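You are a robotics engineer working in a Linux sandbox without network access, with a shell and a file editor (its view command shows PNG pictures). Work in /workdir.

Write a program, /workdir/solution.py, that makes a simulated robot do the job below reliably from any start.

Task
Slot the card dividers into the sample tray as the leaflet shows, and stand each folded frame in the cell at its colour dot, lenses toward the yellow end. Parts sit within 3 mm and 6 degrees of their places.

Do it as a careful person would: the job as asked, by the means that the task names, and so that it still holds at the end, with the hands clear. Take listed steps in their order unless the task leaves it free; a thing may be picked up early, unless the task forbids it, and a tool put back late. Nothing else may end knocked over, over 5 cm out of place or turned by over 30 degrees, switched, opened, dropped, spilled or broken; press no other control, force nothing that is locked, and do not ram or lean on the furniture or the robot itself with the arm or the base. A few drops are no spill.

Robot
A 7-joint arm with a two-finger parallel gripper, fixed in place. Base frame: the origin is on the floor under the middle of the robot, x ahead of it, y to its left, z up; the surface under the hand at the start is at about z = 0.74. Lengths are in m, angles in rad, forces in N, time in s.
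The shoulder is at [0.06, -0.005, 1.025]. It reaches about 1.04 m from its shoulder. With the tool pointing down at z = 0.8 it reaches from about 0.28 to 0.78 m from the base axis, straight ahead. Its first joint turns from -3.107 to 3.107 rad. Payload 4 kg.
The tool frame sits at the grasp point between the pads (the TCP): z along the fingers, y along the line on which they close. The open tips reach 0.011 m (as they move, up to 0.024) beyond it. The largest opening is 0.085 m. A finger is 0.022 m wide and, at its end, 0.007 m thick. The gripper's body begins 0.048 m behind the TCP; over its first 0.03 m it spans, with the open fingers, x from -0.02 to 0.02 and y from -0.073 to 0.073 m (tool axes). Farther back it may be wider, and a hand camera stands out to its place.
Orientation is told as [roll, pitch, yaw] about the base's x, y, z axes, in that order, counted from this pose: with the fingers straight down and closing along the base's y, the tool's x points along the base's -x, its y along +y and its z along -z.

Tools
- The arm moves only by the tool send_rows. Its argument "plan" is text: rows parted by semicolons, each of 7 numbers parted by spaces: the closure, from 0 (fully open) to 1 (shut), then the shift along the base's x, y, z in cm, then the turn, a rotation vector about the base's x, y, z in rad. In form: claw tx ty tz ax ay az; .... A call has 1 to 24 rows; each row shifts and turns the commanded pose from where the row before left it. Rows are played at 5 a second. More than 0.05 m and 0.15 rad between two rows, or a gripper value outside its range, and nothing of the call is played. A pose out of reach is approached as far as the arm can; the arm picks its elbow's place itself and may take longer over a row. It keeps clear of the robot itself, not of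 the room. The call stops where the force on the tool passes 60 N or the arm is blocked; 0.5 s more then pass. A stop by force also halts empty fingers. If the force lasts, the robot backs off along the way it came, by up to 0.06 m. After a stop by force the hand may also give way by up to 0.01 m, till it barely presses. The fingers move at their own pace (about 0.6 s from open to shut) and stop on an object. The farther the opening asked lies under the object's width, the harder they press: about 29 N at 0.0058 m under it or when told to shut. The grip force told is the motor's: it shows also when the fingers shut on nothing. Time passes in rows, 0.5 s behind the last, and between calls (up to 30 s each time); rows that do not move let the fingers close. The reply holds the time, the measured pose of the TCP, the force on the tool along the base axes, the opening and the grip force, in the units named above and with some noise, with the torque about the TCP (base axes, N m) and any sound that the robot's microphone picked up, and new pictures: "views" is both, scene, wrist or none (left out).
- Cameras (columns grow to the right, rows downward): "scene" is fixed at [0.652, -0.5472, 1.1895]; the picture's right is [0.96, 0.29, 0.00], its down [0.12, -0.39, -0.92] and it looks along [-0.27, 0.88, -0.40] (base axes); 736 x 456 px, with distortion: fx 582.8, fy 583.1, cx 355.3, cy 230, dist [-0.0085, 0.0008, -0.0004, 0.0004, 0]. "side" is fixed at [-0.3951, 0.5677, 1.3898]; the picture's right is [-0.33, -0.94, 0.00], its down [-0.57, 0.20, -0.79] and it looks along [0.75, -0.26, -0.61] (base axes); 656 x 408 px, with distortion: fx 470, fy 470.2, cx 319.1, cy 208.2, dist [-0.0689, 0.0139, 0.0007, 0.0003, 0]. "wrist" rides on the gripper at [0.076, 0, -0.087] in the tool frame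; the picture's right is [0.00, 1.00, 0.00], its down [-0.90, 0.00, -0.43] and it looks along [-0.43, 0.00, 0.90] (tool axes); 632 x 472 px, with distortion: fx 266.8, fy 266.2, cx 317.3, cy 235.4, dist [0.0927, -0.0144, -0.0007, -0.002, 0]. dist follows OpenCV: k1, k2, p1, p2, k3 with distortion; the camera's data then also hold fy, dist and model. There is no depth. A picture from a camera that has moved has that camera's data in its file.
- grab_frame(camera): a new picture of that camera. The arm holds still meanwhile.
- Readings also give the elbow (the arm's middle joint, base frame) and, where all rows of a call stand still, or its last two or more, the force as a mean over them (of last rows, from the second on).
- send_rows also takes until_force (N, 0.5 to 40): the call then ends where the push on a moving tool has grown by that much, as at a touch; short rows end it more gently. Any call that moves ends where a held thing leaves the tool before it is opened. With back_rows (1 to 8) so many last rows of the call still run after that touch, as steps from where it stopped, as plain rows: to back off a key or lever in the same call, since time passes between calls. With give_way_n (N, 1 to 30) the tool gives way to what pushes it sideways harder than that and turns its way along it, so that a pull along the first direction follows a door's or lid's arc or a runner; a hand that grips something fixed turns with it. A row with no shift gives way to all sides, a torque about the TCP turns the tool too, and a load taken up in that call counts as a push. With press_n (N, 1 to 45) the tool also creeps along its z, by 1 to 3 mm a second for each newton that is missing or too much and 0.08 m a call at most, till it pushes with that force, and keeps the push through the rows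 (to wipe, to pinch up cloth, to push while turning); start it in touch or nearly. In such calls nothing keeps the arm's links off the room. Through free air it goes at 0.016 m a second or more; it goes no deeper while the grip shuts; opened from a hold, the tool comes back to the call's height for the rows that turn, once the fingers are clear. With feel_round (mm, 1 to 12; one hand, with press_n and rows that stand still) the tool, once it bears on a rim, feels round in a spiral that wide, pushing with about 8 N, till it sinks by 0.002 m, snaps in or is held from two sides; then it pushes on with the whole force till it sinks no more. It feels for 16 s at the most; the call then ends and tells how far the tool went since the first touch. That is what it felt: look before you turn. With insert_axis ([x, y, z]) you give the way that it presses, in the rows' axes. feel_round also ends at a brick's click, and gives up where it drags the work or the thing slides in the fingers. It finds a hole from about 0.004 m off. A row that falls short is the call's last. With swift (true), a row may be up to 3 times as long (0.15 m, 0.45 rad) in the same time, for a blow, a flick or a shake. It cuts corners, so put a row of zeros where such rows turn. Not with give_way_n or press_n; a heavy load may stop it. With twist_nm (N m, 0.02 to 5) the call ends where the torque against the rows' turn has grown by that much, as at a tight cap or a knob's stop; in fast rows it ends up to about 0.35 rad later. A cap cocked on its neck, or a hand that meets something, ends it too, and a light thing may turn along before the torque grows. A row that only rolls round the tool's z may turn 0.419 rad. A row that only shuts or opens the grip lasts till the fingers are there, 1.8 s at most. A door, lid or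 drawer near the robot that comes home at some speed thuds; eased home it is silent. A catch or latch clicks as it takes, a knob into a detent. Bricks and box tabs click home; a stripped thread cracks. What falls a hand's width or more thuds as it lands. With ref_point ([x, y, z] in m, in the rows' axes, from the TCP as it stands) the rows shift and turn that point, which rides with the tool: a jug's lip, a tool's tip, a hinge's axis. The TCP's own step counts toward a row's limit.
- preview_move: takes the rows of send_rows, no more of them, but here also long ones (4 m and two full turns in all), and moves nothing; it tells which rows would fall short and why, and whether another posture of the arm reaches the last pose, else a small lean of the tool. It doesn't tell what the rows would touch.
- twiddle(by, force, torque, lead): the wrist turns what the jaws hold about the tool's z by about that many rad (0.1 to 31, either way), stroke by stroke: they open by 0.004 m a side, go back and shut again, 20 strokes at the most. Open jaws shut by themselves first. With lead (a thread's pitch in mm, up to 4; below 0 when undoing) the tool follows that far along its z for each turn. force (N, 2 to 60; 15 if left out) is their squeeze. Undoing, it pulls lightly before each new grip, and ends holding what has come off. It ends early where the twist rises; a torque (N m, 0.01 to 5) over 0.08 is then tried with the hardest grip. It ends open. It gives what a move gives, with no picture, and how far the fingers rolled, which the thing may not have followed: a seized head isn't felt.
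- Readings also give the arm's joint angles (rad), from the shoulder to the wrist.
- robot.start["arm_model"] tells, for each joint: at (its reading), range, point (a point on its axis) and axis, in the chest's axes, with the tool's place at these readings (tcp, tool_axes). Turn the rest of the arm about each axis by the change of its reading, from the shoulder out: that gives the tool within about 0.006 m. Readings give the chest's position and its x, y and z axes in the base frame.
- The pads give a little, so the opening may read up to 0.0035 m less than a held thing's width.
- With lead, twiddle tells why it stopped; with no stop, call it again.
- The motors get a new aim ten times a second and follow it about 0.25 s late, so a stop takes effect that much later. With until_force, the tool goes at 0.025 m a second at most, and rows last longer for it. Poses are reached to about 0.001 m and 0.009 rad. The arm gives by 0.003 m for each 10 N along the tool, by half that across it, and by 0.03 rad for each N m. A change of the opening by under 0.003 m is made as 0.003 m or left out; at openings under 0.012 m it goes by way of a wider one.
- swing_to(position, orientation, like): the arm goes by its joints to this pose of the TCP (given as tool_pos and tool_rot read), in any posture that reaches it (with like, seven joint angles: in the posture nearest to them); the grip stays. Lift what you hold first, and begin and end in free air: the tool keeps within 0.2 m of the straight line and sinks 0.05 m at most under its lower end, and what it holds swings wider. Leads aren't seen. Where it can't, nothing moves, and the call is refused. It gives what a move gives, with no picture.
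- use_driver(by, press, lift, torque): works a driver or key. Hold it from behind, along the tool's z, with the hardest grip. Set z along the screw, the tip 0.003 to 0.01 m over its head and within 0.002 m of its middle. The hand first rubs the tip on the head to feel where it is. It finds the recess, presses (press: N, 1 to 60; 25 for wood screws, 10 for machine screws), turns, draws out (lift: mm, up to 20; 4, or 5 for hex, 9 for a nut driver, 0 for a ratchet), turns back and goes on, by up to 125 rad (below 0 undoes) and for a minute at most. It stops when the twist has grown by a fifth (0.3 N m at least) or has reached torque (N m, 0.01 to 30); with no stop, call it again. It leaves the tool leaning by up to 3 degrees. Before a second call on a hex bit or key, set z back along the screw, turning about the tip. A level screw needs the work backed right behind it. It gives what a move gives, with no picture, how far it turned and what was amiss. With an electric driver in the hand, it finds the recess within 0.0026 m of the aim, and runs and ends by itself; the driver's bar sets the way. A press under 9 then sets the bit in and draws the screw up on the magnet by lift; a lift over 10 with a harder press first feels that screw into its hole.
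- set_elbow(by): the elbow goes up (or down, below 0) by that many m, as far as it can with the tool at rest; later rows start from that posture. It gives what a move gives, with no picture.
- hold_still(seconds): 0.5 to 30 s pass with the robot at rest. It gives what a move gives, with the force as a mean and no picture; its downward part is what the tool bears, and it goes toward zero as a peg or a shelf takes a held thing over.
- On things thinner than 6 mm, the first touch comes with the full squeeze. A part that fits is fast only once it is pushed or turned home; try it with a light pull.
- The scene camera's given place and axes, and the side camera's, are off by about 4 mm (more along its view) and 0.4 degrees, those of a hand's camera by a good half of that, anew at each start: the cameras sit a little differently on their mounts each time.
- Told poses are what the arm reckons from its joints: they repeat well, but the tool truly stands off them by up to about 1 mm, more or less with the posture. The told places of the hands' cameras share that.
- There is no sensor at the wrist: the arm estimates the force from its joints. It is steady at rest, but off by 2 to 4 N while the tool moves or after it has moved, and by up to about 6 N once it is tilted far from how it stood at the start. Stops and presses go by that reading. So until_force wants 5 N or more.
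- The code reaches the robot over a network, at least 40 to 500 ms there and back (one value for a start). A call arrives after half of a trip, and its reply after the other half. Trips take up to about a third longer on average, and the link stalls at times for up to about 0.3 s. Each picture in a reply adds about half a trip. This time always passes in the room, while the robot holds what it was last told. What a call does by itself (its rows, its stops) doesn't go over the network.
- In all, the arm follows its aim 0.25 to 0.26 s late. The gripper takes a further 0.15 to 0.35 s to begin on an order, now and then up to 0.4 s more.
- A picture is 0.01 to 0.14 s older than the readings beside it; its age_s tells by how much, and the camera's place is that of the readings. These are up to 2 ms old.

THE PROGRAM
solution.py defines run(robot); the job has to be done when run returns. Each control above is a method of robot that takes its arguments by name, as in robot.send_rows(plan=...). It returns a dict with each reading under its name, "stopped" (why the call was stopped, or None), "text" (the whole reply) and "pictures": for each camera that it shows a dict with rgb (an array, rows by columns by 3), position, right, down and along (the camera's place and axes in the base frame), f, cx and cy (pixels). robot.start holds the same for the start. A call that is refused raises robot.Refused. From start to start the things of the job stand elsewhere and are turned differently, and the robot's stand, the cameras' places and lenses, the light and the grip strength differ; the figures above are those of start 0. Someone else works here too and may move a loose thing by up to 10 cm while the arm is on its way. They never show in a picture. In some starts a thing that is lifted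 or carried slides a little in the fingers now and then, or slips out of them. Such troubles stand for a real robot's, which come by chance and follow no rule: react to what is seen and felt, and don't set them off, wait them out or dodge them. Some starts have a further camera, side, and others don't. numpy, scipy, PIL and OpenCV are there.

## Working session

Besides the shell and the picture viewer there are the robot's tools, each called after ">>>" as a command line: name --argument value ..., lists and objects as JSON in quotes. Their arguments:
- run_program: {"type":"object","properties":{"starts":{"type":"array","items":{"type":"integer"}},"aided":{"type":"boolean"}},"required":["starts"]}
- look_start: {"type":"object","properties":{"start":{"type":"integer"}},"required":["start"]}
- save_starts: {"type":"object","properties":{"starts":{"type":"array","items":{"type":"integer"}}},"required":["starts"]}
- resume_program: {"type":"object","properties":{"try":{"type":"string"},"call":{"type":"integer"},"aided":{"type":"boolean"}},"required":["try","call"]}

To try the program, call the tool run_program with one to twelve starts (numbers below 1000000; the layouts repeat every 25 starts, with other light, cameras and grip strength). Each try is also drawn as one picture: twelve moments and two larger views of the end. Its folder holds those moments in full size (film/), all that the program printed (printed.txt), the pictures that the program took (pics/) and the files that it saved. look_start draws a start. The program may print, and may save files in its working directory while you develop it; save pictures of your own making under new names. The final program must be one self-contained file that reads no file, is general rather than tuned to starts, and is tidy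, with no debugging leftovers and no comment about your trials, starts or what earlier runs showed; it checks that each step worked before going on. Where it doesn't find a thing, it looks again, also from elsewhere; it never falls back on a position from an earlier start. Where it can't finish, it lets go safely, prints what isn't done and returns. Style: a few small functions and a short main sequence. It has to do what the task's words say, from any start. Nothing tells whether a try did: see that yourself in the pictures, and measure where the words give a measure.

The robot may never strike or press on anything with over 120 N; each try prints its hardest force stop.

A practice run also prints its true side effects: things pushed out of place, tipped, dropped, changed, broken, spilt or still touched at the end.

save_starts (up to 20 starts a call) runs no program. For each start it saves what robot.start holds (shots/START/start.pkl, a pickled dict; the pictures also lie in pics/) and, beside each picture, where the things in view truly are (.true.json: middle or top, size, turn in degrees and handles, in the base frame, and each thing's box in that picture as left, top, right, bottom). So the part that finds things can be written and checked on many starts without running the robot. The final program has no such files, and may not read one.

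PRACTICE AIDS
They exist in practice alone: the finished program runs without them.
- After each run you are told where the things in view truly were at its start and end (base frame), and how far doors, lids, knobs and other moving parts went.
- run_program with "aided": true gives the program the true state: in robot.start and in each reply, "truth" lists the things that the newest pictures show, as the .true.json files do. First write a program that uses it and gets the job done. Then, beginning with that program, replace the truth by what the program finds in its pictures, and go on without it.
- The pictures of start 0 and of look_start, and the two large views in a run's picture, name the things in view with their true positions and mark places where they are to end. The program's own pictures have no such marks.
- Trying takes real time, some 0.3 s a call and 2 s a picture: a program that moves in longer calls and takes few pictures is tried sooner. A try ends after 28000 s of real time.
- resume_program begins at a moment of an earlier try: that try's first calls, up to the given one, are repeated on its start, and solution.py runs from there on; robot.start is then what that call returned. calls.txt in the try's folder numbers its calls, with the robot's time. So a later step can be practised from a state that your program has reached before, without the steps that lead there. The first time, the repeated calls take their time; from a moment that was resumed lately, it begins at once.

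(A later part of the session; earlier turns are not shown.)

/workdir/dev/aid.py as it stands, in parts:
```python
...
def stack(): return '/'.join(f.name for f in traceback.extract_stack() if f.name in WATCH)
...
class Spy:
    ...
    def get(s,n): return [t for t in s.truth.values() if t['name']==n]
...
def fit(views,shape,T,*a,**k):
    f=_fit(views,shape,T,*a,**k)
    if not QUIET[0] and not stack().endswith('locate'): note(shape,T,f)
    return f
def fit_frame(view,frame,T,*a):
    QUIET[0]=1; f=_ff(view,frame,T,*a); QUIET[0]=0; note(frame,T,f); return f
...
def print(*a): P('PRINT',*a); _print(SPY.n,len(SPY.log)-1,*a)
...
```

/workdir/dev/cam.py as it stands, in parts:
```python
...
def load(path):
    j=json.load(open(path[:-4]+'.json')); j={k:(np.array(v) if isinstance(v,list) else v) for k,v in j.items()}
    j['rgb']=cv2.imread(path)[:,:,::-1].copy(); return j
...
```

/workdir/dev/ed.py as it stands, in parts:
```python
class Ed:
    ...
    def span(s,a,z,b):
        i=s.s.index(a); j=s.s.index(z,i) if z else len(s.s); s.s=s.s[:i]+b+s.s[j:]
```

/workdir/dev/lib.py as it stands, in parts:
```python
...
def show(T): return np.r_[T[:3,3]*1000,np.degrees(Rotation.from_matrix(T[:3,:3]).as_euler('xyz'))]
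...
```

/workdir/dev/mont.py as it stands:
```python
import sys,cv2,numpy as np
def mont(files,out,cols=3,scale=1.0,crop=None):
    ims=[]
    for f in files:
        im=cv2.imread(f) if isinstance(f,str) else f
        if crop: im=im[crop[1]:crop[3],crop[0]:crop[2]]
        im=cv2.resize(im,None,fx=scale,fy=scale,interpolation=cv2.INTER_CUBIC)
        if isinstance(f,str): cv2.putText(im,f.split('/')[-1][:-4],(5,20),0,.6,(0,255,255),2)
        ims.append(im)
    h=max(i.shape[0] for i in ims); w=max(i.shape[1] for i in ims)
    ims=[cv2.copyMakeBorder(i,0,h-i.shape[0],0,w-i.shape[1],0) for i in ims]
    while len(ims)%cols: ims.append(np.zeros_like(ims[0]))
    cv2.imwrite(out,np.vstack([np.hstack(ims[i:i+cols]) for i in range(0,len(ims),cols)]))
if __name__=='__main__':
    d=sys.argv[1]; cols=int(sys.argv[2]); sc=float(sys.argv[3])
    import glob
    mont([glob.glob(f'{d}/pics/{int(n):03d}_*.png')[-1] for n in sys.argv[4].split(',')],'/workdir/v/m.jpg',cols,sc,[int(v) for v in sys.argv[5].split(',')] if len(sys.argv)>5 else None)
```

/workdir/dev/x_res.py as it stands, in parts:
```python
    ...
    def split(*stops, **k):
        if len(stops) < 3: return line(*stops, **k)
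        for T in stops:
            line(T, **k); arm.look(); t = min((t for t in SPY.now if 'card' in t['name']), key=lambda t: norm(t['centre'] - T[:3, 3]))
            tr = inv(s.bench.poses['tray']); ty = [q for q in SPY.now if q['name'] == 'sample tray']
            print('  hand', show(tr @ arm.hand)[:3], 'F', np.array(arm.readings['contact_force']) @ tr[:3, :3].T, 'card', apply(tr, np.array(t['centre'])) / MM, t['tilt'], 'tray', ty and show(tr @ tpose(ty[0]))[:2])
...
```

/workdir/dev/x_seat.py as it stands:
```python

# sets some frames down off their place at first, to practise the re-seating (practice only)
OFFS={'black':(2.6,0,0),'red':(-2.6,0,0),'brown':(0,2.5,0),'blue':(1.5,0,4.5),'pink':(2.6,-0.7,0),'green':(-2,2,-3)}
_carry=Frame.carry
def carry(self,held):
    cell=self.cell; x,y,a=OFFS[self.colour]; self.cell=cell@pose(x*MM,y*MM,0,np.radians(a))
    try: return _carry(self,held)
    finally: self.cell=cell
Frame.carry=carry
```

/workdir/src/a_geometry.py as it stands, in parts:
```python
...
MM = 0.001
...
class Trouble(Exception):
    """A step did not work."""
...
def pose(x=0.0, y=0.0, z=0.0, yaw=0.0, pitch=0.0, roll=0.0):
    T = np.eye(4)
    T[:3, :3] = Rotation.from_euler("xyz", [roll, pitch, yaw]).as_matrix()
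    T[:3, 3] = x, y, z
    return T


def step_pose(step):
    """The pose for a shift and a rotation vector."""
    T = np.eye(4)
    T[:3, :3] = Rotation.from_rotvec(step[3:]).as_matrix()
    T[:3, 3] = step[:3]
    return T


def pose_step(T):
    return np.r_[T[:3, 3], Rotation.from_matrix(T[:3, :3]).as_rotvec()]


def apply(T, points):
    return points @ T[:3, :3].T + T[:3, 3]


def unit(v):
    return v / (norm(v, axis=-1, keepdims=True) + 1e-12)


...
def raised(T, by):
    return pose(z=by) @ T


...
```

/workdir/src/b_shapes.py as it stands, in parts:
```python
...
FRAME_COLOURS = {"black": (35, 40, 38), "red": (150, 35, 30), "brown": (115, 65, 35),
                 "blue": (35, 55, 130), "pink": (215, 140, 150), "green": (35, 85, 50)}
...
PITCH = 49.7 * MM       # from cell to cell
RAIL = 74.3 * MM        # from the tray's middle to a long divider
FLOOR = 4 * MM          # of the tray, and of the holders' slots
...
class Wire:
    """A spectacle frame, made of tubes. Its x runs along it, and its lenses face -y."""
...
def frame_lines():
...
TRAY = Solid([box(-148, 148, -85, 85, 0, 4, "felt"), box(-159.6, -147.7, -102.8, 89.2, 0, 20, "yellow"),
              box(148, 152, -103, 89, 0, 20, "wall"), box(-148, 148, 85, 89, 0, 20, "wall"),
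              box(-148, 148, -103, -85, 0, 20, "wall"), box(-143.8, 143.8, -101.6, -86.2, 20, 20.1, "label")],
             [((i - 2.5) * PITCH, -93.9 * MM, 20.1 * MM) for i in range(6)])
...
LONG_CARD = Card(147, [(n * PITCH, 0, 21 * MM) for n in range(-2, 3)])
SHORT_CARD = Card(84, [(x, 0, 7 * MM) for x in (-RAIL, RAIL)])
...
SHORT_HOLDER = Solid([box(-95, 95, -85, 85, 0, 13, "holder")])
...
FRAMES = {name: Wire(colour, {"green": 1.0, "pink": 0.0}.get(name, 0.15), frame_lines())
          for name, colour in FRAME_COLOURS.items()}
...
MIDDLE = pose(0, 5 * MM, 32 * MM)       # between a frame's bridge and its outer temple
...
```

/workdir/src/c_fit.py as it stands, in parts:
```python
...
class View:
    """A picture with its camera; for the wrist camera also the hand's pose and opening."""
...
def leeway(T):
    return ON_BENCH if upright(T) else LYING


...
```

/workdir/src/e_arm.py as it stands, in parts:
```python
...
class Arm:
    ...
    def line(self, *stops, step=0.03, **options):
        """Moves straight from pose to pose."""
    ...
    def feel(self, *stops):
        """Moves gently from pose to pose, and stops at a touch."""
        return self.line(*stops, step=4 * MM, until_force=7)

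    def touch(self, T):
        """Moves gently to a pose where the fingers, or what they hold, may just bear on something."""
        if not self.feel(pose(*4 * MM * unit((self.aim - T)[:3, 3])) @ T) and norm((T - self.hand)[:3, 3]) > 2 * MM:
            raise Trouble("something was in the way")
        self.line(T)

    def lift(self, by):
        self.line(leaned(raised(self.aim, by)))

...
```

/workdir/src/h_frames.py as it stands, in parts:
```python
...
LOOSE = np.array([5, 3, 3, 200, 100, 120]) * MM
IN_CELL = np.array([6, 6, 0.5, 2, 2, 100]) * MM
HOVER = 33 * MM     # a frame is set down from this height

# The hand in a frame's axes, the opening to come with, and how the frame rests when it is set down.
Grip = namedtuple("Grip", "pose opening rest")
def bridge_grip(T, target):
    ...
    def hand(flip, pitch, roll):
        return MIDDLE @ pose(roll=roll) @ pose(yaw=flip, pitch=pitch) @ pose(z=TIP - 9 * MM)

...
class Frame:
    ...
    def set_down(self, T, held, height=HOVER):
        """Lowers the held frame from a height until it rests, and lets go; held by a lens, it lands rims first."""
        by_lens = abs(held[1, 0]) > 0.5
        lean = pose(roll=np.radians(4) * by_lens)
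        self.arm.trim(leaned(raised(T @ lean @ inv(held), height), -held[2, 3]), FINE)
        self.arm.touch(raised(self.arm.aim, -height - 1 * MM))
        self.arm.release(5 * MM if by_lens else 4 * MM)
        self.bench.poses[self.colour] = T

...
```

```bash
cd /workdir/dev && cat > t_ends_set.py <<'E'
from lib import *
out=[]
for run in sorted(glob.glob('/workdir/runs/04[1-9]*')):
    if not os.path.exists(run+'/log.pkl'): continue
    L=pickle.load(open(run+'/log.pkl','rb'))
    for k,e in enumerate(L['log']):
        fs=[f for f in e.get('fits',[]) if f[0] in FRAMES]
        ts=[t for t in e['truth'] or [] if t['name']=='sample frame']
        if not fs or not ts or e['tag'].split('/')[-1] not in('take','carry','stage','is_home','visit'): continue
        f=fs[0]; t=min(ts,key=lambda t:norm(t['centre']-apply(f[2],np.array([0,0,.0213]))))
        if norm(apply(f[2],np.array([0,0,.0213]))-t['centre'])>.012: continue
        held=.02<e['width']<.026
        tag=e['tag'].split('/')[0]+('_h' if held else '')
        tr=[g for g in e['fits'] if g[0]=='tray']; tray=tr[-1][2] if tr else L['poses'].get('tray')
        out.append(dict(run=run[-12:],k=k,tag=tag,pic=e['pic'],width=e['width'],mount=L['mount'],f=f,t=t,tray=tray,hold=L['poses'].get('short holder')))
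pickle.dump(out,open('/tmp/ends.pkl','wb'))
import collections; print(collections.Counter(o['tag'] for o in out))
E
python3 t_ends_set.py; cat > t_ends.py <<'E'
from lib import *
import multiprocessing as mp
D=pickle.load(open('/tmp/ends.pkl','rb')); TAGS=sys.argv[1].split(','); STEP=int(sys.argv[2])
def tube2(corners,radii,step):
    corners=np.array(corners,float); along=np.r_[0,np.cumsum(norm(np.diff(corners,axis=0),axis=1))]
    at=np.linspace(0,along[-1],int(along[-1]/step)+2)
    return np.stack([np.interp(at,along,c) for c in corners.T],1)*MM,np.array(radii)*MM
def lines(step,caps):
    L=frame_lines()
    for i,(side,fold) in enumerate(((1,np.radians(8)),(-1,0))):
        L[4+4*i]=tube2([(side*66.4,0,32),(side*66.4,6,32)],(2,2,2.5),step)
        if caps:
            s,z=caps[1:]; x,y=side*(67.5-s*np.cos(fold)),5.5+s*np.sin(fold)
            L.append(tube2([(x,y-.5,z),(x,y+.5,z)],(2.3,1.45,2.3),1/caps[0]))
    return L
def model(step,caps): return {n:Wire(c,{"green":1.0,"pink":0.0}.get(n,0.15),lines(step,caps)) for n,c in FRAME_COLOURS.items()}
VAR={v:model(*eval(v)) for v in sys.argv[3:]}
def one(o):
    v=View(dict(o['pic'],rgb=cv2.imdecode(o['pic']['rgb'],1)),o['mount'],o['width']); f,t=o['f'],o['t']
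    cards=[(LONG_CARD,pose(0,y,FLOOR)) for y in(RAIL,-RAIL)]+[(SHORT_CARD,pose(n*PITCH,0,FLOOR,np.pi/2)) for n in range(-2,3)]
    scene=[(TRAY,o['tray'])]+[(c,o['tray']@p) for c,p in cards]
    if o['tag']=='take_h': scene=[]
    if o['tag'][:5]=='stage': scene=[(SHORT_HOLDER,o['hold'])]
    spread=LOOSE if o['tag'][-2:]=='_h' else IN_CELL if o['tag']=='is_home' else leeway(f[1])
    res=[]
    for M in VAR.values():
        g=fit_frame(v,M[f[0]],f[1],scene,spread)
        c=apply(inv(g.pose),np.array(t['centre']))/MM-[0,0,21.3]
        h=abs(g.pose[2,:3])@[137,13,43]
        res.append([*c,(h-1e3*np.diff(t['foot_top_z'])[0])/137*57.3,g.share])
    return res
for tag in TAGS:
    S=[o for o in D if o['tag']==tag][::STEP]
    with mp.Pool(2) as p: R=np.array(p.map(one,S))
    print(tag,len(S))
    for i,v in enumerate(VAR):
        r=R[:,i]; bad=np.flatnonzero(np.hypot(r[:,0],r[:,2])>2.8)
        print('  %-22s mean'%v,r.mean(0),'sd',r.std(0),'minshare %.2f'%r[:,4].min(),'bad',len(bad),[(S[j]['run'][-3:],S[j]['k'],S[j]['f'][0][:2]) for j in bad[:8]])
E
time OMP_NUM_THREADS=1 OPENBLAS_NUM_THREADS=1 python3 t_ends.py take_h,stage_h,carry_h 1 '2,0' '.5,0' '.5,(8,122,3.7)' '1,(4,122,3.7)' '.25,(16,122,3.7)'
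```

```text
Counter({'is_home': 465, 'take': 237, 'take_h': 230, 'carry_h': 216, 'stage_h': 14, 'stage': 3})
take_h 230
  2,0                    mean [0.11 0.13 0.17 0.6  0.93] sd [0.96 0.68 1.03 1.04 0.05] minshare 0.55 bad 7 [('210', 92, 'br'), ('244', 62, 'br'), ('244', 83, 'br'), ('244', 90, 'br'), ('244', 95, 'br'), ('244', 99, 'br'), ('244', 103, 'br')]
  .5,0                   mean [0.05 0.13 0.2  0.62 0.92] sd [0.86 0.69 1.03 0.94 0.05] minshare 0.56 bad 5 [('210', 92, 'br'), ('244', 90, 'br'), ('244', 95, 'br'), ('244', 99, 'br'), ('244', 103, 'br')]
  .5,(8,122,3.7)         mean [-0.    0.14  0.18  0.61  0.92] sd [0.94 0.69 1.11 1.2  0.05] minshare 0.54 bad 6 [('119', 65, 'br'), ('210', 92, 'br'), ('244', 90, 'br'), ('244', 95, 'br'), ('244', 99, 'br'), ('244', 103, 'br')]
  1,(4,122,3.7)          mean [0.   0.14 0.19 0.6  0.92] sd [0.91 0.69 1.08 1.06 0.05] minshare 0.54 bad 6 [('119', 65, 'br'), ('210', 92, 'br'), ('244', 90, 'br'), ('244', 95, 'br'), ('244', 99, 'br'), ('244', 103, 'br')]
  .25,(16,122,3.7)       mean [-0.04  0.14  0.22  0.54  0.9 ] sd [0.86 0.68 1.14 0.98 0.05] minshare 0.53 bad 6 [('210', 92, 'br'), ('244', 62, 'br'), ('244', 90, 'br'), ('244', 95, 'br'), ('244', 99, 'br'), ('244', 103, 'br')]
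stage_h 14
  2,0                    mean [ 2.4   0.27 -2.25 -1.14  0.81] sd [2.22 0.54 2.52 2.94 0.06] minshare 0.68 bad 8 [('119', 66, 'br'), ('119', 85, 'br'), ('244', 63, 'br'), ('244', 84, 'br'), ('244', 91, 'br'), ('244', 96, 'br'), ('244', 100, 'br'), ('244', 104, 'br')]
  .5,0                   mean [ 2.56  0.27 -2.52 -0.56  0.8 ] sd [2.43 0.54 2.8  3.03 0.05] minshare 0.69 bad 8 [('119', 66, 'br'), ('119', 85, 'br'), ('244', 63, 'br'), ('244', 84, 'br'), ('244', 91, 'br'), ('244', 96, 'br'), ('244', 100, 'br'), ('244', 104, 'br')]
  .5,(8,122,3.7)         mean [ 1.97  0.28 -2.38 -1.04  0.79] sd [2.31 0.56 2.93 2.42 0.06] minshare 0.66 bad 5 [('119', 66, 'br'), ('244', 84, 'br'), ('244', 96, 'br'), ('244', 100, 'br'), ('244', 104, 'br')]
  1,(4,122,3.7)          mean [ 2.46  0.27 -2.53 -1.26  0.8 ] sd [2.31 0.54 2.71 2.54 0.06] minshare 0.68 bad 8 [('119', 66, 'br'), ('119', 85, 'br'), ('244', 63, 'br'), ('244', 84, 'br'), ('244', 91, 'br'), ('244', 96, 'br'), ('244', 100, 'br'), ('244', 104, 'br')]
  .25,(16,122,3.7)       mean [ 1.65  0.28 -2.74 -0.66  0.78] sd [2.13 0.56 3.74 2.37 0.06] minshare 0.66 bad 4 [('244', 84, 'br'), ('244', 96, 'br'), ('244', 100, 'br'), ('244', 104, 'br')]
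carry_h 216
  2,0                    mean [-0.09  0.14  0.72  0.28  0.86] sd [0.64 0.62 0.77 0.65 0.04] minshare 0.77 bad 0 []
  .5,0                   mean [-0.14  0.15  0.73  0.28  0.85] sd [0.69 0.62 0.78 0.69 0.04] minshare 0.74 bad 1 [('138', 64, 'br')]
  .5,(8,122,3.7)         mean [-0.19  0.15  0.75  0.22  0.83] sd [0.62 0.62 0.74 0.69 0.04] minshare 0.72 bad 0 []
  1,(4,122,3.7)          mean [-0.17  0.15  0.74  0.24  0.84] sd [0.61 0.62 0.74 0.68 0.04] minshare 0.75 bad 0 []
  .25,(16,122,3.7)       mean [-0.18  0.15  0.74  0.21  0.82] sd [0.64 0.62 0.77 0.71 0.04] minshare 0.70 bad 0 []
real	3m50.941s
user	6m59.311s
sys	0m5.119s
```

```bash
cd /workdir/dev && cat > t_ends2.py <<'E'
from lib import *
import multiprocessing as mp
D=pickle.load(open('/tmp/ends.pkl','rb'))
TIGHT=np.array([.1,3,.1,200,2,120])*MM
def one(o):
    v=View(dict(o['pic'],rgb=cv2.imdecode(o['pic']['rgb'],1)),o['mount'],o['width']); f,t=o['f'],o['t']; W=FRAMES[f[0]]
    scene=[(SHORT_HOLDER,o['hold'])] if o['tag'][:5]=='stage' else []
    a=fit_frame(v,W,f[1],scene,LOOSE)
    # keep the sideways part of the fit, and put the slide back to the guess
    d=pose_step(inv(f[1]@MIDDLE)@a.pose@MIDDLE)*[0,1,0,1,0,1]
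    T=f[1]@MIDDLE@step_pose(d)@inv(MIDDLE)
    b=fit([v],W,T,scene,TIGHT,(5,3,2)); c=fit([v],W,b.pose,scene,LOOSE,(5,3,2)); e=fit([v],W,b.pose,scene,LOOSE,(2,2))
    return [[*(apply(inv(g.pose),np.array(t['centre']))/MM-[0,0,21.3])[[0,2]],g.share,g.ends] for g in (a,b,c,e)]
S=[o for o in D if o['tag']=='take_h' and (o['f'][0]=='brown' and (o['run'][-3:] in('244','119','210')) or abs(show(inv(o['f'][1])@o['f'][2])[4])>2)]
with mp.Pool(2) as p: R=np.array(p.map(one,S))
for o,r in zip(S,R): print(o['run'],o['k'],o['f'][0][:3],*r)
E
time OMP_NUM_THREADS=1 OPENBLAS_NUM_THREADS=1 python3 t_ends2.py
```

```text
042_start119 65 bro [ 2.36 -1.42  0.86  0.33] [-0.66  1.46  0.91  0.83] [ 1.1  -0.28  0.91  0.33] [0.23 0.39 0.91 0.83]
042_start119 84 bro [1.32 0.82 0.91 0.33] [0.54 2.13 0.92 0.83] [1.26 0.93 0.92 0.5 ] [1.06 1.1  0.92 0.5 ]
042_start119 87 bro [0.65 0.98 0.77 0.58] [0.35 0.43 0.75 0.42] [0.65 0.99 0.77 0.58] [0.64 0.94 0.76 0.58]
045_start208 60 blu [-0.07 -0.43  0.97  0.75] [-1.34 -1.3   0.72  0.42] [-0.06 -0.44  0.97  0.75] [-0.06 -0.45  0.97  0.75]
045_start217 48 bla [-0.46  1.25  0.98  0.69] [-1.52 -2.96  0.57  0.38] [-0.43  1.25  0.98  0.69] [-0.48  1.25  0.98  0.69]
045_start221 68 blu [-1.    0.26  0.96  0.83] [-2.39 -0.34  0.82  0.08] [-1.    0.27  0.97  0.83] [-1.06  0.27  0.96  0.75]
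046_start210 92 bro [ 0.76 -5.14  0.55  0.5 ] [-0.07  1.07  0.28  0.64] [ 3.33 -6.7   0.55  0.75] [ 2.74 -5.36  0.49  0.67]
046_start210 95 bro [-0.45  1.58  0.92  0.67] [-0.7   1.2   0.91  0.54] [-0.45  1.56  0.92  0.67] [-0.48  1.57  0.92  0.67]
046_start213 81 bla [-0.71  0.64  0.93  0.77] [-0.82 -2.91  0.66  0.08] [-0.68  0.64  0.93  0.69] [-0.1   0.52  0.9   0.31]
049_start244 62 bro [ 2.59 -2.62  0.84  0.33] [-0.19  1.29  0.85  0.83] [ 0.99 -1.05  0.84  0.17] [ 0.21 -0.37  0.87  0.83]
049_start244 83 bro [ 2.58 -1.59  0.83  0.17] [-1.45  2.01  0.76  0.17] [ 1.97 -1.12  0.81  0.33] [ 1.76 -0.82  0.82  0.33]
049_start244 90 bro [ 5.71 -4.47  0.76  0.67] [0.83 1.5  0.69 0.33] [ 4.12 -3.84  0.74  0.33] [ 3.07 -2.89  0.75  0.17]
049_start244 95 bro [ 4.77 -5.16  0.81  0.17] [0.31 0.92 0.74 0.5 ] [ 4.25 -4.49  0.81  0.17] [ 2.26 -2.45  0.79  0.17]
049_start244 99 bro [ 5.47 -5.46  0.73  0.17] [-0.    1.31  0.61  0.67] [ 5.   -5.1   0.71  0.17] [ 1.78 -1.64  0.66  0.5 ]
049_start244 103 bro [ 6.03 -6.3   0.7   0.33] [-0.38  1.38  0.55  0.67] [ 4.77 -5.32  0.65  0.17] [ 1.09 -1.07  0.6   0.5 ]
real	0m6.787s
user	0m9.752s
sys	0m1.384s
```

```bash
cd /workdir && for s in 241 244; do grep -h "is_home/is_home [bgrp]\|^[0-9]* [0-9]* pinch\|^[0-9]* [0-9]* set_down\|HOME .* frame False" runs/049_start$s/log.txt | cut -c1-150 | awk '$1>330 || /is_home/' | grep -v "brown 0.[012]" | head -75; echo; done; cd dev; python3 t_cell.py 049
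```

```text
195 50 is_home/is_home black 0.83 0.55 332 d [ 2.37  0.14  0.34 -0.   -0.01  0.15] true -0.7 0.3 -0.3 yaw -0.5 tilt 0
214 54 is_home/is_home red 0.85 0.51 396 d [-3.98 -0.79  0.43 -0.06 -0.01  0.31] true -0.1 0.3 -0.4 yaw -0.7 tilt 0
235 58 is_home/is_home brown 0.70 0.41 275 d [-1.33  2.7   0.07 -0.07  0.   -0.17] true -1.1 0.4 -0.1 yaw -0.1 tilt 0
255 62 is_home/is_home blue 0.81 0.55 376 d [-0.01 -0.73  0.35 -0.07 -0.01  4.92] true 0.2 0.6 -0.3 yaw -0.2 tilt 0
277 66 is_home/is_home pink 0.86 0.43 400 d [ 2.29 -0.65  0.48  0.01 -0.02  0.61] true -0.8 0.8 -0.5 yaw -1.0 tilt 0
300 70 is_home/is_home green 0.71 0.62 308 d [-1.36  1.46 -0.18 -0.02 -0.01 -2.85] true -0.4 0.6 0.2 yaw -0.4 tilt 0
317 71 is_home/is_home black 0.80 0.55 324 d [-1.01 -1.54  0.16 -0.02 -0.01  2.18] true -0.7 0.8 -0.2 yaw -0.5 tilt 0
334 72 is_home/is_home red 0.85 0.60 391 d [-0.73  0.2   0.46 -0.07 -0.01  3.01] true -0.5 -0.1 -0.5 yaw -0.4 tilt 0
334 72 HOME red frame False
341 72 pinch/touch/feel z 55.5 F [-0.9, 0.6, 2.5] w 28.4 None 
342 72 pinch/touch z 51.5 F [-1.5, 0.4, 1.2] w 28.4 None 
343 72 pinch/grip/open_to z 51.8 F [-1.2, 0.8, 1.1] w 24.1 None 
349 72 set_down/touch/feel z 54.9 F [-0.2, 0.7, 1.9] w 24.1 None 
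350 72 set_down/touch z 51.9 F [0.1, 0.3, 4.1] w 24.1 None 
354 73 is_home/is_home brown 0.74 0.39 305 d [-0.78  0.22  0.22 -0.08  0.    2.09] true -0.4 1.1 -0.2 yaw -0.4 tilt 0
360 73 pinch/touch/feel z 55.0 F [-0.8, 1.5, 2.1] w 27.5 None 
361 73 pinch/touch z 50.4 F [-1.3, 0.7, 1.3] w 27.5 None 
362 73 pinch/grip/open_to z 50.8 F [-1.1, 0.9, 1.4] w 24.1 None 
366 73 set_down/touch/feel z 53.2 F [0.0, 0.2, 1.6] w 24.1 None 
367 73 set_down/touch z 50.9 F [-1.6, -0.5, 4.1] w 24.1 None 
371 74 is_home/is_home blue 0.84 0.53 388 d [-0.64  0.03  0.54 -0.09 -0.01  2.55] true -0.0 0.6 -0.5 yaw -0.9 tilt 0
377 74 pinch/touch/feel z 55.2 F [-1.5, 0.4, 1.3] w 28.4 None 
378 74 pinch/touch z 51.0 F [-1.0, 0.0, 0.5] w 28.4 None 
379 74 pinch/grip/open_to z 51.2 F [-0.7, 0.1, 0.8] w 24.1 None 
383 74 set_down/touch/feel z 54.0 F [-0.8, 3.1, 0.9] w 24.1 None 
384 74 set_down/touch z 51.2 F [-1.3, 0.2, 2.4] w 24.1 None 
388 75 is_home/is_home pink 0.86 0.48 394 d [-0.01  0.19  0.38 -0.01 -0.02  3.9 ] true -0.6 0.4 -0.4 yaw -0.2 tilt 0
388 75 HOME pink frame False
393 75 pinch/touch/feel z 54.2 F [0.0, 0.6, 2.8] w 28.4 None 
394 75 pinch/touch z 50.3 F [1.1, 0.6, 1.0] w 28.4 None 
395 75 pinch/grip/open_to z 50.4 F [1.0, 0.5, 1.2] w 24.1 None 
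399 75 set_down/touch/feel z 54.0 F [-2.0, 1.4, -0.2] w 24.1 None 
400 75 set_down/touch z 50.5 F [-1.8, 0.6, 2.2] w 24.1 None 
404 76 is_home/is_home green 0.69 0.59 299 d [-1.11  0.24 -0.05 -0.03 -0.    2.61] true -0.2 0.7 0.0 yaw -0.8 tilt 0
409 76 pinch/touch/feel z 54.5 F [-0.5, 0.2, 0.6] w 27.5 None 
410 76 pinch/touch z 50.8 F [-2.0, 1.2, 1.0] w 27.5 None 
411 76 pinch/grip/open_to z 50.5 F [-2.0, 1.2, 1.1] w 23.5 None 
417 76 set_down/touch/feel z 53.0 F [-0.9, 0.0, 0.7] w 23.5 None 
418 76 set_down/touch z 50.1 F [-0.5, -1.3, 5.1] w 23.5 None 
422 77 is_home/is_home black 0.80 0.71 320 d [ 0.1  -0.79  0.23 -0.01 -0.01  1.98] true -0.3 0.3 -0.2 yaw -0.3 tilt 0
427 77 pinch/touch/feel z 54.8 F [-1.1, -1.2, 2.1] w 27.5 None 
428 77 pinch/touch z 50.9 F [-1.3, 0.0, -0.3] w 27.5 None 
429 77 pinch/grip/open_to z 51.1 F [-1.2, -0.1, -0.6] w 24.1 None 
433 77 set_down/touch/feel z 53.8 F [0.6, 0.1, 0.6] w 24.1 None 
434 77 set_down/touch z 50.9 F [-0.5, 0.3, 3.7] w 24.1 None 
438 78 is_home/is_home red 0.84 0.49 387 d [-1.22  0.1   0.53 -0.06 -0.    2.04] true -0.5 0.7 -0.5 yaw -0.4 tilt 0
443 78 pinch/touch/feel z 54.7 F [-0.2, 0.4, 2.2] w 27.5 None 
444 78 pinch/touch z 50.5 F [-1.2, 0.7, 1.3] w 27.5 None 
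445 78 pinch/grip/open_to z 50.8 F [-1.3, 0.8, 1.6] w 24.1 None 
449 78 set_down/touch/feel z 54.6 F [-1.0, -0.3, -1.1] w 24.1 None 
450 78 set_down/touch z 50.8 F [-1.0, 1.6, 1.7] w 24.1 None 
454 79 is_home/is_home pink 0.88 0.48 410 d [-1.17 -0.64  0.28  0.   -0.02  2.51] true -0.6 -0.2 -0.3 yaw -0.9 tilt 0
456 80 is_home/is_home black 0.82 0.73 327 d [ 0.04 -0.77  0.22 -0.02 -0.01  1.99] true -0.3 0.6 -0.2 yaw -0.3 tilt 0
458 81 is_home/is_home red 0.83 0.38 383 d [-1.32  0.11  0.49 -0.06 -0.01  2.04] true -0.6 0.9 -0.5 yaw -0.4 tilt 0
460 82 is_home/is_home brown 0.76 0.50 313 d [-0.91  0.21  0.17 -0.07 -0.    2.03] true -0.4 -0.2 -0.2 yaw -0.4 tilt 0
462 83 is_home/is_home blue 0.83 0.39 384 d [-0.63 -0.03  0.5  -0.08 -0.01  2.54] true 0.1 0.8 -0.5 yaw -0.9 tilt 0
464 84 is_home/is_home pink 0.87 0.54 403 d [-1.24 -0.64  0.41 -0.02 -0.02  2.49] true -0.6 -0.2 -0.4 yaw -0.8 tilt 0
467 85 is_home/is_home green 0.69 0.62 296 d [-1.07  0.27 -0.03 -0.03 -0.01  2.61] true -0.4 0.8 0.0 yaw -0.9 tilt 0

232 56 is_home/is_home black 0.77 0.56 312 d [ 4.12  0.04  0.24 -0.05 -0.01  0.1 ] true 0.3 0.0 -0.2 yaw 0.1 tilt 0
253 60 is_home/is_home red 0.81 0.44 376 d [-3.05  0.45  0.47 -0.1  -0.    0.27] true 0.2 0.1 -0.5 yaw -0.2 tilt 0
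299 68 is_home/is_home blue 0.84 0.39 389 d [ 1.94  1.33  0.45 -0.1   0.    4.62] true 0.4 -0.2 -0.4 yaw -0.5 tilt 0
345 75 is_home/is_home pink 0.73 0.50 317 d [ 1.96 -0.55  0.99 -0.04  0.    0.8 ] true 0.7 1.0 -1.0 yaw -0.7 tilt 0
345 75 HOME pink frame False
367 79 is_home/is_home green 0.68 0.56 293 d [-1.89  2.8  -0.08 -0.04 -0.01 -2.97] true 0.1 1.4 0.1 yaw 0.1 tilt 0
367 79 HOME green frame False
372 79 pinch/touch/feel z 54.8 F [0.6, 0.2, 1.5] w 28.4 None 
373 79 pinch/touch z 49.9 F [0.1, 1.0, -1.1] w 28.4 None 
374 79 pinch/grip/open_to z 51.5 F [0.0, 1.5, -0.2] w 24.0 None 
379 79 set_down/touch/feel z 53.8 F [0.8, 0.5, -1.4] w 24.0 None 
380 79 set_down/touch z 51.3 F [0.8, -0.4, 0.6] w 24.0 None 
384 80 is_home/is_home black 0.79 0.59 323 d [ 0.12 -1.17  0.14 -0.04 -0.    1.49] true 0.2 -0.6 -0.1 yaw -0.3 tilt 0
388 80 pinch/touch/feel z 55.3 F [-0.3, 0.2, 1.4] w 28.4 None 
389 80 pinch/touch z 50.8 F [0.2, 0.6, 0.3] w 28.4 None 
390 80 pinch/grip/open_to z 50.8 F [0.1, 0.4, 0.2] w 24.0 None 
393 80 set_down/touch/feel z 53.4 F [0.1, 1.8, -0.9] w 24.0 None 
394 80 set_down/touch z 50.7 F [-1.4, 1.6, 0.4] w 24.0 None 
398 81 is_home/is_home red 0.82 0.40 385 d [-0.59  1.39  0.51 -0.1  -0.01  1.37] true 0.1 -0.5 -0.5 yaw -0.3 tilt 0
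424 85 HOME brown frame False
428 85 pinch/touch/feel z 55.6 F [-0.3, -0.1, -0.3] w 29.2 None 
429 85 pinch/touch z 51.1 F [-0.2, 1.4, 1.1] w 29.2 None 
430 85 pinch/grip/open_to z 51.4 F [-0.6, 1.3, 0.5] w 24.0 None 
433 85 set_down/touch/feel z 55.3 F [-1.0, 0.4, -0.9] w 24.0 None 
434 85 set_down/touch z 51.5 F [-0.2, 1.5, 0.7] w 24.0 None 
438 86 is_home/is_home blue 0.83 0.37 385 d [-0.44  1.41  0.56 -0.13 -0.01  1.79] true 0.1 -0.8 -0.6 yaw 0.3 tilt 0
443 86 pinch/touch/feel z 55.6 F [-0.2, 1.6, 0.9] w 28.4 None 
444 86 pinch/touch z 51.6 F [0.4, 1.2, 1.5] w 28.4 None 
445 86 pinch/grip/open_to z 51.8 F [0.0, 1.1, 0.4] w 24.0 None 
449 86 set_down/touch/feel z 55.4 F [-0.2, 0.9, -2.5] w 24.0 None 
450 86 set_down/touch z 51.6 F [0.9, 0.5, 1.2] w 24.0 None 
454 87 is_home/is_home pink 0.71 0.49 306 d [-1.02  0.37  0.86 -0.03  0.    1.68] true 0.9 1.4 -0.9 yaw -0.6 tilt 0
458 87 pinch/touch/feel z 62.5 F [-0.5, 0.5, 0.5] w 28.4 stopped in row 7: the force on the tool changed by as much as was asked; the commanded pose n
461 88 is_home/is_home green 0.68 0.62 287 d [-2.09  3.03 -0.14 -0.02 -0.01 -2.95] true 0.3 1.7 0.1 yaw 0.1 tilt 0
461 88 HOME green frame False
488 92 HOME brown frame False
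493 92 pinch/touch/feel z 54.7 F [-0.2, 0.0, 0.5] w 28.4 None 
494 92 pinch/touch z 51.4 F [0.2, -0.5, 1.5] w 28.4 None 
495 92 pinch/grip/open_to z 52.2 F [1.6, 0.0, 1.5] w 24.0 None 
498 92 set_down/touch/feel z 55.2 F [1.1, 0.5, -1.7] w 24.0 None 
499 92 set_down/touch z 52.2 F [1.3, 1.9, 2.1] w 24.0 None 
503 93 is_home/is_home green 0.70 0.63 303 d [ 0.8  -0.32 -0.07 -0.07 -0.01  1.89] true 0.3 1.6 0.1 yaw 0.2 tilt 0
530 97 HOME brown frame False
557 101 HOME brown frame False
583 105 HOME brown frame False
Traceback (most recent call last):
  File "/workdir/dev/t_cell.py", line 32, in <module>
    print('width held/open',np.percentile(W,[5,50,95],axis=0).T)
                            ~~~~~~~~~~~~~^^^^^^^^^^^^^^^^^^^^
IndexError: index -1 is out of bounds for axis 0 with size 0
```

```bash
cd /workdir/dev && python3 - <<'E'
from ed import Ed
with Ed('src/e_arm.py') as r:
    r.span("    def touch(self, T):","    def lift(",'''    def touch(self, T, early=2 * MM):
        """Moves gently to a pose where the fingers, or what they hold, may bear on something, at most that early."""
        if self.feel(pose(*4 * MM * unit((self.aim - T)[:3, 3])) @ T):
            self.line(T)
        elif norm((T - self.hand)[:3, 3]) < early:
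            self.line(T, step=4 * MM, until_force=14)
        else:
            raise Trouble("something was in the way")

''')
with Ed('src/h_frames.py') as r:
    r("""HOVER = 33 * MM     # a frame is set down from this height
""","""HOVER = 33 * MM         # a frame is set down from this height
SKEW = np.radians(-2)   # of the fingers on a frame, between its bridge and its slanting outer temple
""")
    r("MIDDLE @ pose(roll=roll) @","MIDDLE @ pose(yaw=SKEW, roll=roll) @")
    r("""        self.arm.touch(raised(self.arm.aim, -height - 1 * MM))
""","""        self.arm.touch(raised(self.arm.aim, -height - 1 * MM), 20 * MM)    # landing on one end, it is pushed level
""")
E
cd .. && grep -n "^def pose" -A8 src/a_geometry.py && python3 dev/build.py src/z_main.py dev/aid.py dev/x_seat.py
```

```text
28:def pose(x=0.0, y=0.0, z=0.0, yaw=0.0, pitch=0.0, roll=0.0):
29-    T = np.eye(4)
30-    T[:3, :3] = Rotation.from_euler("xyz", [roll, pitch, yaw]).as_matrix()
31-    T[:3, 3] = x, y, z
32-    return T
33-
34-
35-def step_pose(step):
36-    """The pose for a shift and a rotation vector."""
--
43:def pose_step(T):
44-    return np.r_[T[:3, 3], Rotation.from_matrix(T[:3, :3]).as_rotvec()]
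45-
46-
47-def apply(T, points):
48-    return points @ T[:3, :3].T + T[:3, 3]
49-
50-
51-def unit(v):
```

>>> run_program --starts '[244,119]' --aided true

```text
start 244: the program ran to its end; ended at 753 s after 502 calls; force stops 0; side effects: none; picture: runs/051_start244/film.png
truly, at the start (base frame, m): sample tray middle [0.587, 0.464, 0.75], turned -54.0 degrees; long card divider middle [0.433, 0.307, 0.758], turned -38.0 degrees; long card divider middle [0.457, 0.336, 0.758], turned -38.0 degrees; short card divider middle [0.255, 0.672, 0.758], turned 43.0 degrees; short card divider middle [0.28, 0.646, 0.758], turned 43.0 degrees; short card divider middle [0.305, 0.619, 0.758], turned 43.0 degrees; short card divider middle [0.329, 0.593, 0.758], turned 43.0 degrees; short card divider middle [0.354, 0.567, 0.758], turned 43.0 degrees; sample frame middle [0.744, 0.314, 0.761], turned -122.0 degrees; sample frame middle [0.629, 0.189, 0.761], turned 46.0 degrees; sample frame middle [0.892, 0.14, 0.761], turned -24.0 degrees; sample frame middle [0.746, -0.007, 0.761], turned -35.0 degrees; sample frame middle [0.779, 0.247, 0.761], turned 36.0 degrees; sample frame middle [0.68, 0.127, 0.761], turned 67.0 degrees; long divider holder middle [0.445, 0.322, 0.746], turned -38.0 degrees; left temple middle [0.616, 0.197, 0.766], turned to 8.0 degrees (shut 8.0, open 90.0)
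truly, at the end (base frame, m): sample tray middle [0.588, 0.465, 0.75], turned -54.0 degrees; long card divider middle [0.655, 0.511, 0.758], turned 126.0 degrees; long card divider middle [0.535, 0.423, 0.758], turned -54.0 degrees; short card divider middle [0.536, 0.546, 0.758], turned 36.0 degrees; short card divider middle [0.565, 0.507, 0.758], turned 36.0 degrees; short card divider middle [0.595, 0.466, 0.758], turned 36.0 degrees; short card divider middle [0.624, 0.427, 0.758], turned 36.0 degrees; short card divider middle [0.654, 0.387, 0.758], turned 36.0 degrees; sample frame middle [0.516, 0.571, 0.765], turned -144.0 degrees; sample frame middle [0.549, 0.534, 0.765], turned -144.0 degrees; sample frame middle [0.577, 0.49, 0.765], turned -144.0 degrees; sample frame middle [0.604, 0.452, 0.765], turned -139.0 degrees; sample frame middle [0.633, 0.413, 0.765], turned -144.0 degrees; sample frame middle [0.68, 0.127, 0.761], turned 67.0 degrees
truly, parts that move: left temple turns from 8 (shut) to 90 (open) degrees: 8 at the start, 8 to 8 on the way, 8 at the end; right temple turns from 0 (shut) to 90 (open) degrees: 0 at the start, 0 to 0.3 on the way, 0.2 at the end
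48 79 TROUBLE is_home/is_home/visit/travel the arm did not get there
450 79 TROUBLE take/travel the arm did not get there
452 79 TROUBLE is_home/is_home/visit/travel the arm did not get there
454 79 TROUBLE take/travel the arm did not get there
456 79 TROUBLE is_home/is_home/visit/travel the arm did not get there
458 79 TROUBLE take/travel the arm did not get there
460 79 TROUBLE is_home/is_home/visit/travel the arm did not get there
462 79 TROUBLE take/travel the arm did not get there
464 79 TROUBLE is_home/is_home/visit/travel the arm did not get there
466 79 TROUBLE take/travel the arm did not get there
468 79 TROUBLE is_home/is_home/visit/travel the arm did not get there
470 79 TROUBLE take/travel the arm did not get there
472 79 TROUBLE is_home/is_home/visit/travel the arm did not get there
474 79 TROUBLE take/travel the arm did not get there
476 79 TROUBLE is_home/is_home/visit/travel the arm did not get there
478 79 TROUBLE take/travel the arm did not get there
480 79 TROUBLE is_home/is_home/visit/travel the arm did not get there
482 79 TROUBLE take/travel the arm did not get there
484 79 TROUBLE is_home/is_home/visit/travel the arm did not get there
486 79 TROUBLE take/travel the arm did not get there
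488 79 TROUBLE is_home/is_home/visit/travel the arm did not get there
490 79 TROUBLE take/travel the arm did not get there
492 79 TROUBLE is_home/is_home/visit/travel the arm did not get there
494 79 TROUBLE take/travel the arm did not get there
496 79 TROUBLE is_home/is_home/visit/travel the arm did not get there
498 79 TROUBLE take/travel the arm did not get there
500 79 TROUBLE is_home/is_home/visit/travel the arm did not get there
502 79 Not done: black frame: the arm did not get there.
502 79 Not done: red frame: the arm did not get there.
502 79 Not done: brown frame: the arm did not get there.
502 79 Not done: blue frame: the arm did not get there.
502 79 Not done: pink frame: the arm did not get there.
502 79 Not done: green frame: the arm did not get there.
again ['long divider 1', 'black frame', 'red frame', 'brown frame', 'blue frame', 'pink frame', 'green frame', 'black frame', 'red frame', 'brown frame', 'blue frame', 'pink frame', 'green frame', 'black frame', 'red frame', 'brown frame', 'blue frame', 'pink frame', 'green frame', 'black frame', 'red frame', 'brown frame', 'blue frame', 'pink frame', 'green frame', 'black frame', 'red frame', 'brown frame', 'blue frame', 'pink frame', 'green frame'] dots True pics 80 calls 502 time 752.7

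start 119: the program ran to its end; ended at 995 s after 506 calls; force stops 0; side effects: none; picture: runs/051_start119/film.png
truly, at the start (base frame, m): sample tray middle [0.587, 0.464, 0.75], turned -54.0 degrees; long card divider middle [0.433, 0.307, 0.758], turned -38.0 degrees; long card divider middle [0.457, 0.337, 0.758], turned -38.0 degrees; short card divider middle [0.255, 0.672, 0.758], turned 43.0 degrees; short card divider middle [0.28, 0.646, 0.758], turned 43.0 degrees; short card divider middle [0.304, 0.62, 0.758], turned 43.0 degrees; short card divider middle [0.329, 0.593, 0.758], turned 43.0 degrees; short card divider middle [0.354, 0.567, 0.758], turned 43.0 degrees; sample frame middle [0.744, 0.315, 0.761], turned -122.0 degrees; sample frame middle [0.629, 0.189, 0.761], turned 46.0 degrees; sample frame middle [0.892, 0.14, 0.761], turned -24.0 degrees; sample frame middle [0.746, -0.006, 0.761], turned -35.0 degrees; sample frame middle [0.779, 0.247, 0.761], turned 36.0 degrees; sample frame middle [0.68, 0.128, 0.761], turned 67.0 degrees; left temple middle [0.616, 0.197, 0.766], turned to 8.0 degrees (shut 8.0, open 90.0); right temple middle [0.627, 0.195, 0.766], turned to 0.0 degrees (shut 0.0, open 90.0)
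truly, at the end (base frame, m): sample tray middle [0.587, 0.466, 0.75], turned -54.0 degrees; long card divider middle [0.654, 0.511, 0.758], turned 126.0 degrees; long card divider middle [0.534, 0.423, 0.758], turned -54.0 degrees; short card divider middle [0.535, 0.546, 0.758], turned 36.0 degrees; short card divider middle [0.565, 0.507, 0.758], turned 36.0 degrees; short card divider middle [0.594, 0.466, 0.758], turned 36.0 degrees; short card divider middle [0.623, 0.427, 0.758], turned 36.0 degrees; short card divider middle [0.653, 0.387, 0.758], turned 36.0 degrees; sample frame middle [0.516, 0.574, 0.765], turned -143.0 degrees; sample frame middle [0.545, 0.533, 0.765], turned -144.0 degrees; sample frame middle [0.575, 0.494, 0.765], turned -143.0 degrees; sample frame middle [0.605, 0.454, 0.765], turned -144.0 degrees; sample frame middle [0.633, 0.414, 0.765], turned -144.0 degrees; sample frame middle [0.663, 0.373, 0.765], turned -143.0 degrees; left temple middle [0.645, 0.403, 0.77], turned to 8.0 degrees (shut 8.0, open 90.0); right temple middle [0.633, 0.407, 0.77], turned to 0.0 degrees (shut 0.0, open 90.0)
truly, parts that move: left temple turns from 8 (shut) to 90 (open) degrees: 8 at the start, 8 to 8 on the way, 8 at the end; right temple turns from 0 (shut) to 90 (open) degrees: 0 at the start, 0 to 0.5 on the way, 0 at the end; right temple turns from 0 (shut) to 90 (open) degrees: 0 at the start, 0 to 0 on the way, 0 at the end; right temple turns from 0 (shut) to 90 (open) degrees: 0 at the start, 0 to 0 on the way, 0 at the end; right temple turns from 0 (shut) to 90 (open) degrees: 0 at the start, 0 to 0 on the way, 0 at the end; right temple turns from 0 (shut) to 90 (open) degrees: 0.5 at the start, 0.5 to 0.5 on the way, 0.5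 at the end; right temple turns from 0 (shut) to 90 (open) degrees: 0 at the start, 0 to 0 on the way, 0 at the end; right temple turns from 0 (shut) to 90 (open) degrees: 0 at the start, 0 to 0 on the way, 0 at the end
55 19 FOUND 0.96 741 [  -1   74   27    1   -3 -180]  [ 0.88  0.35 -1.05] yaw 0.1 tilt 3/3
55 19 TAKE x 0 roll 15 d 12[0.71 0.77 0.79 1.49 0.06 0.25]
87 24 HOME long divider 1 True
270 64 STAGE brown frame
334 75 STAGE pink frame
again ['long divider 1', 'black frame', 'red frame', 'brown frame', 'blue frame', 'pink frame', 'green frame'] dots True pics 97 calls 506 time 994.6
```

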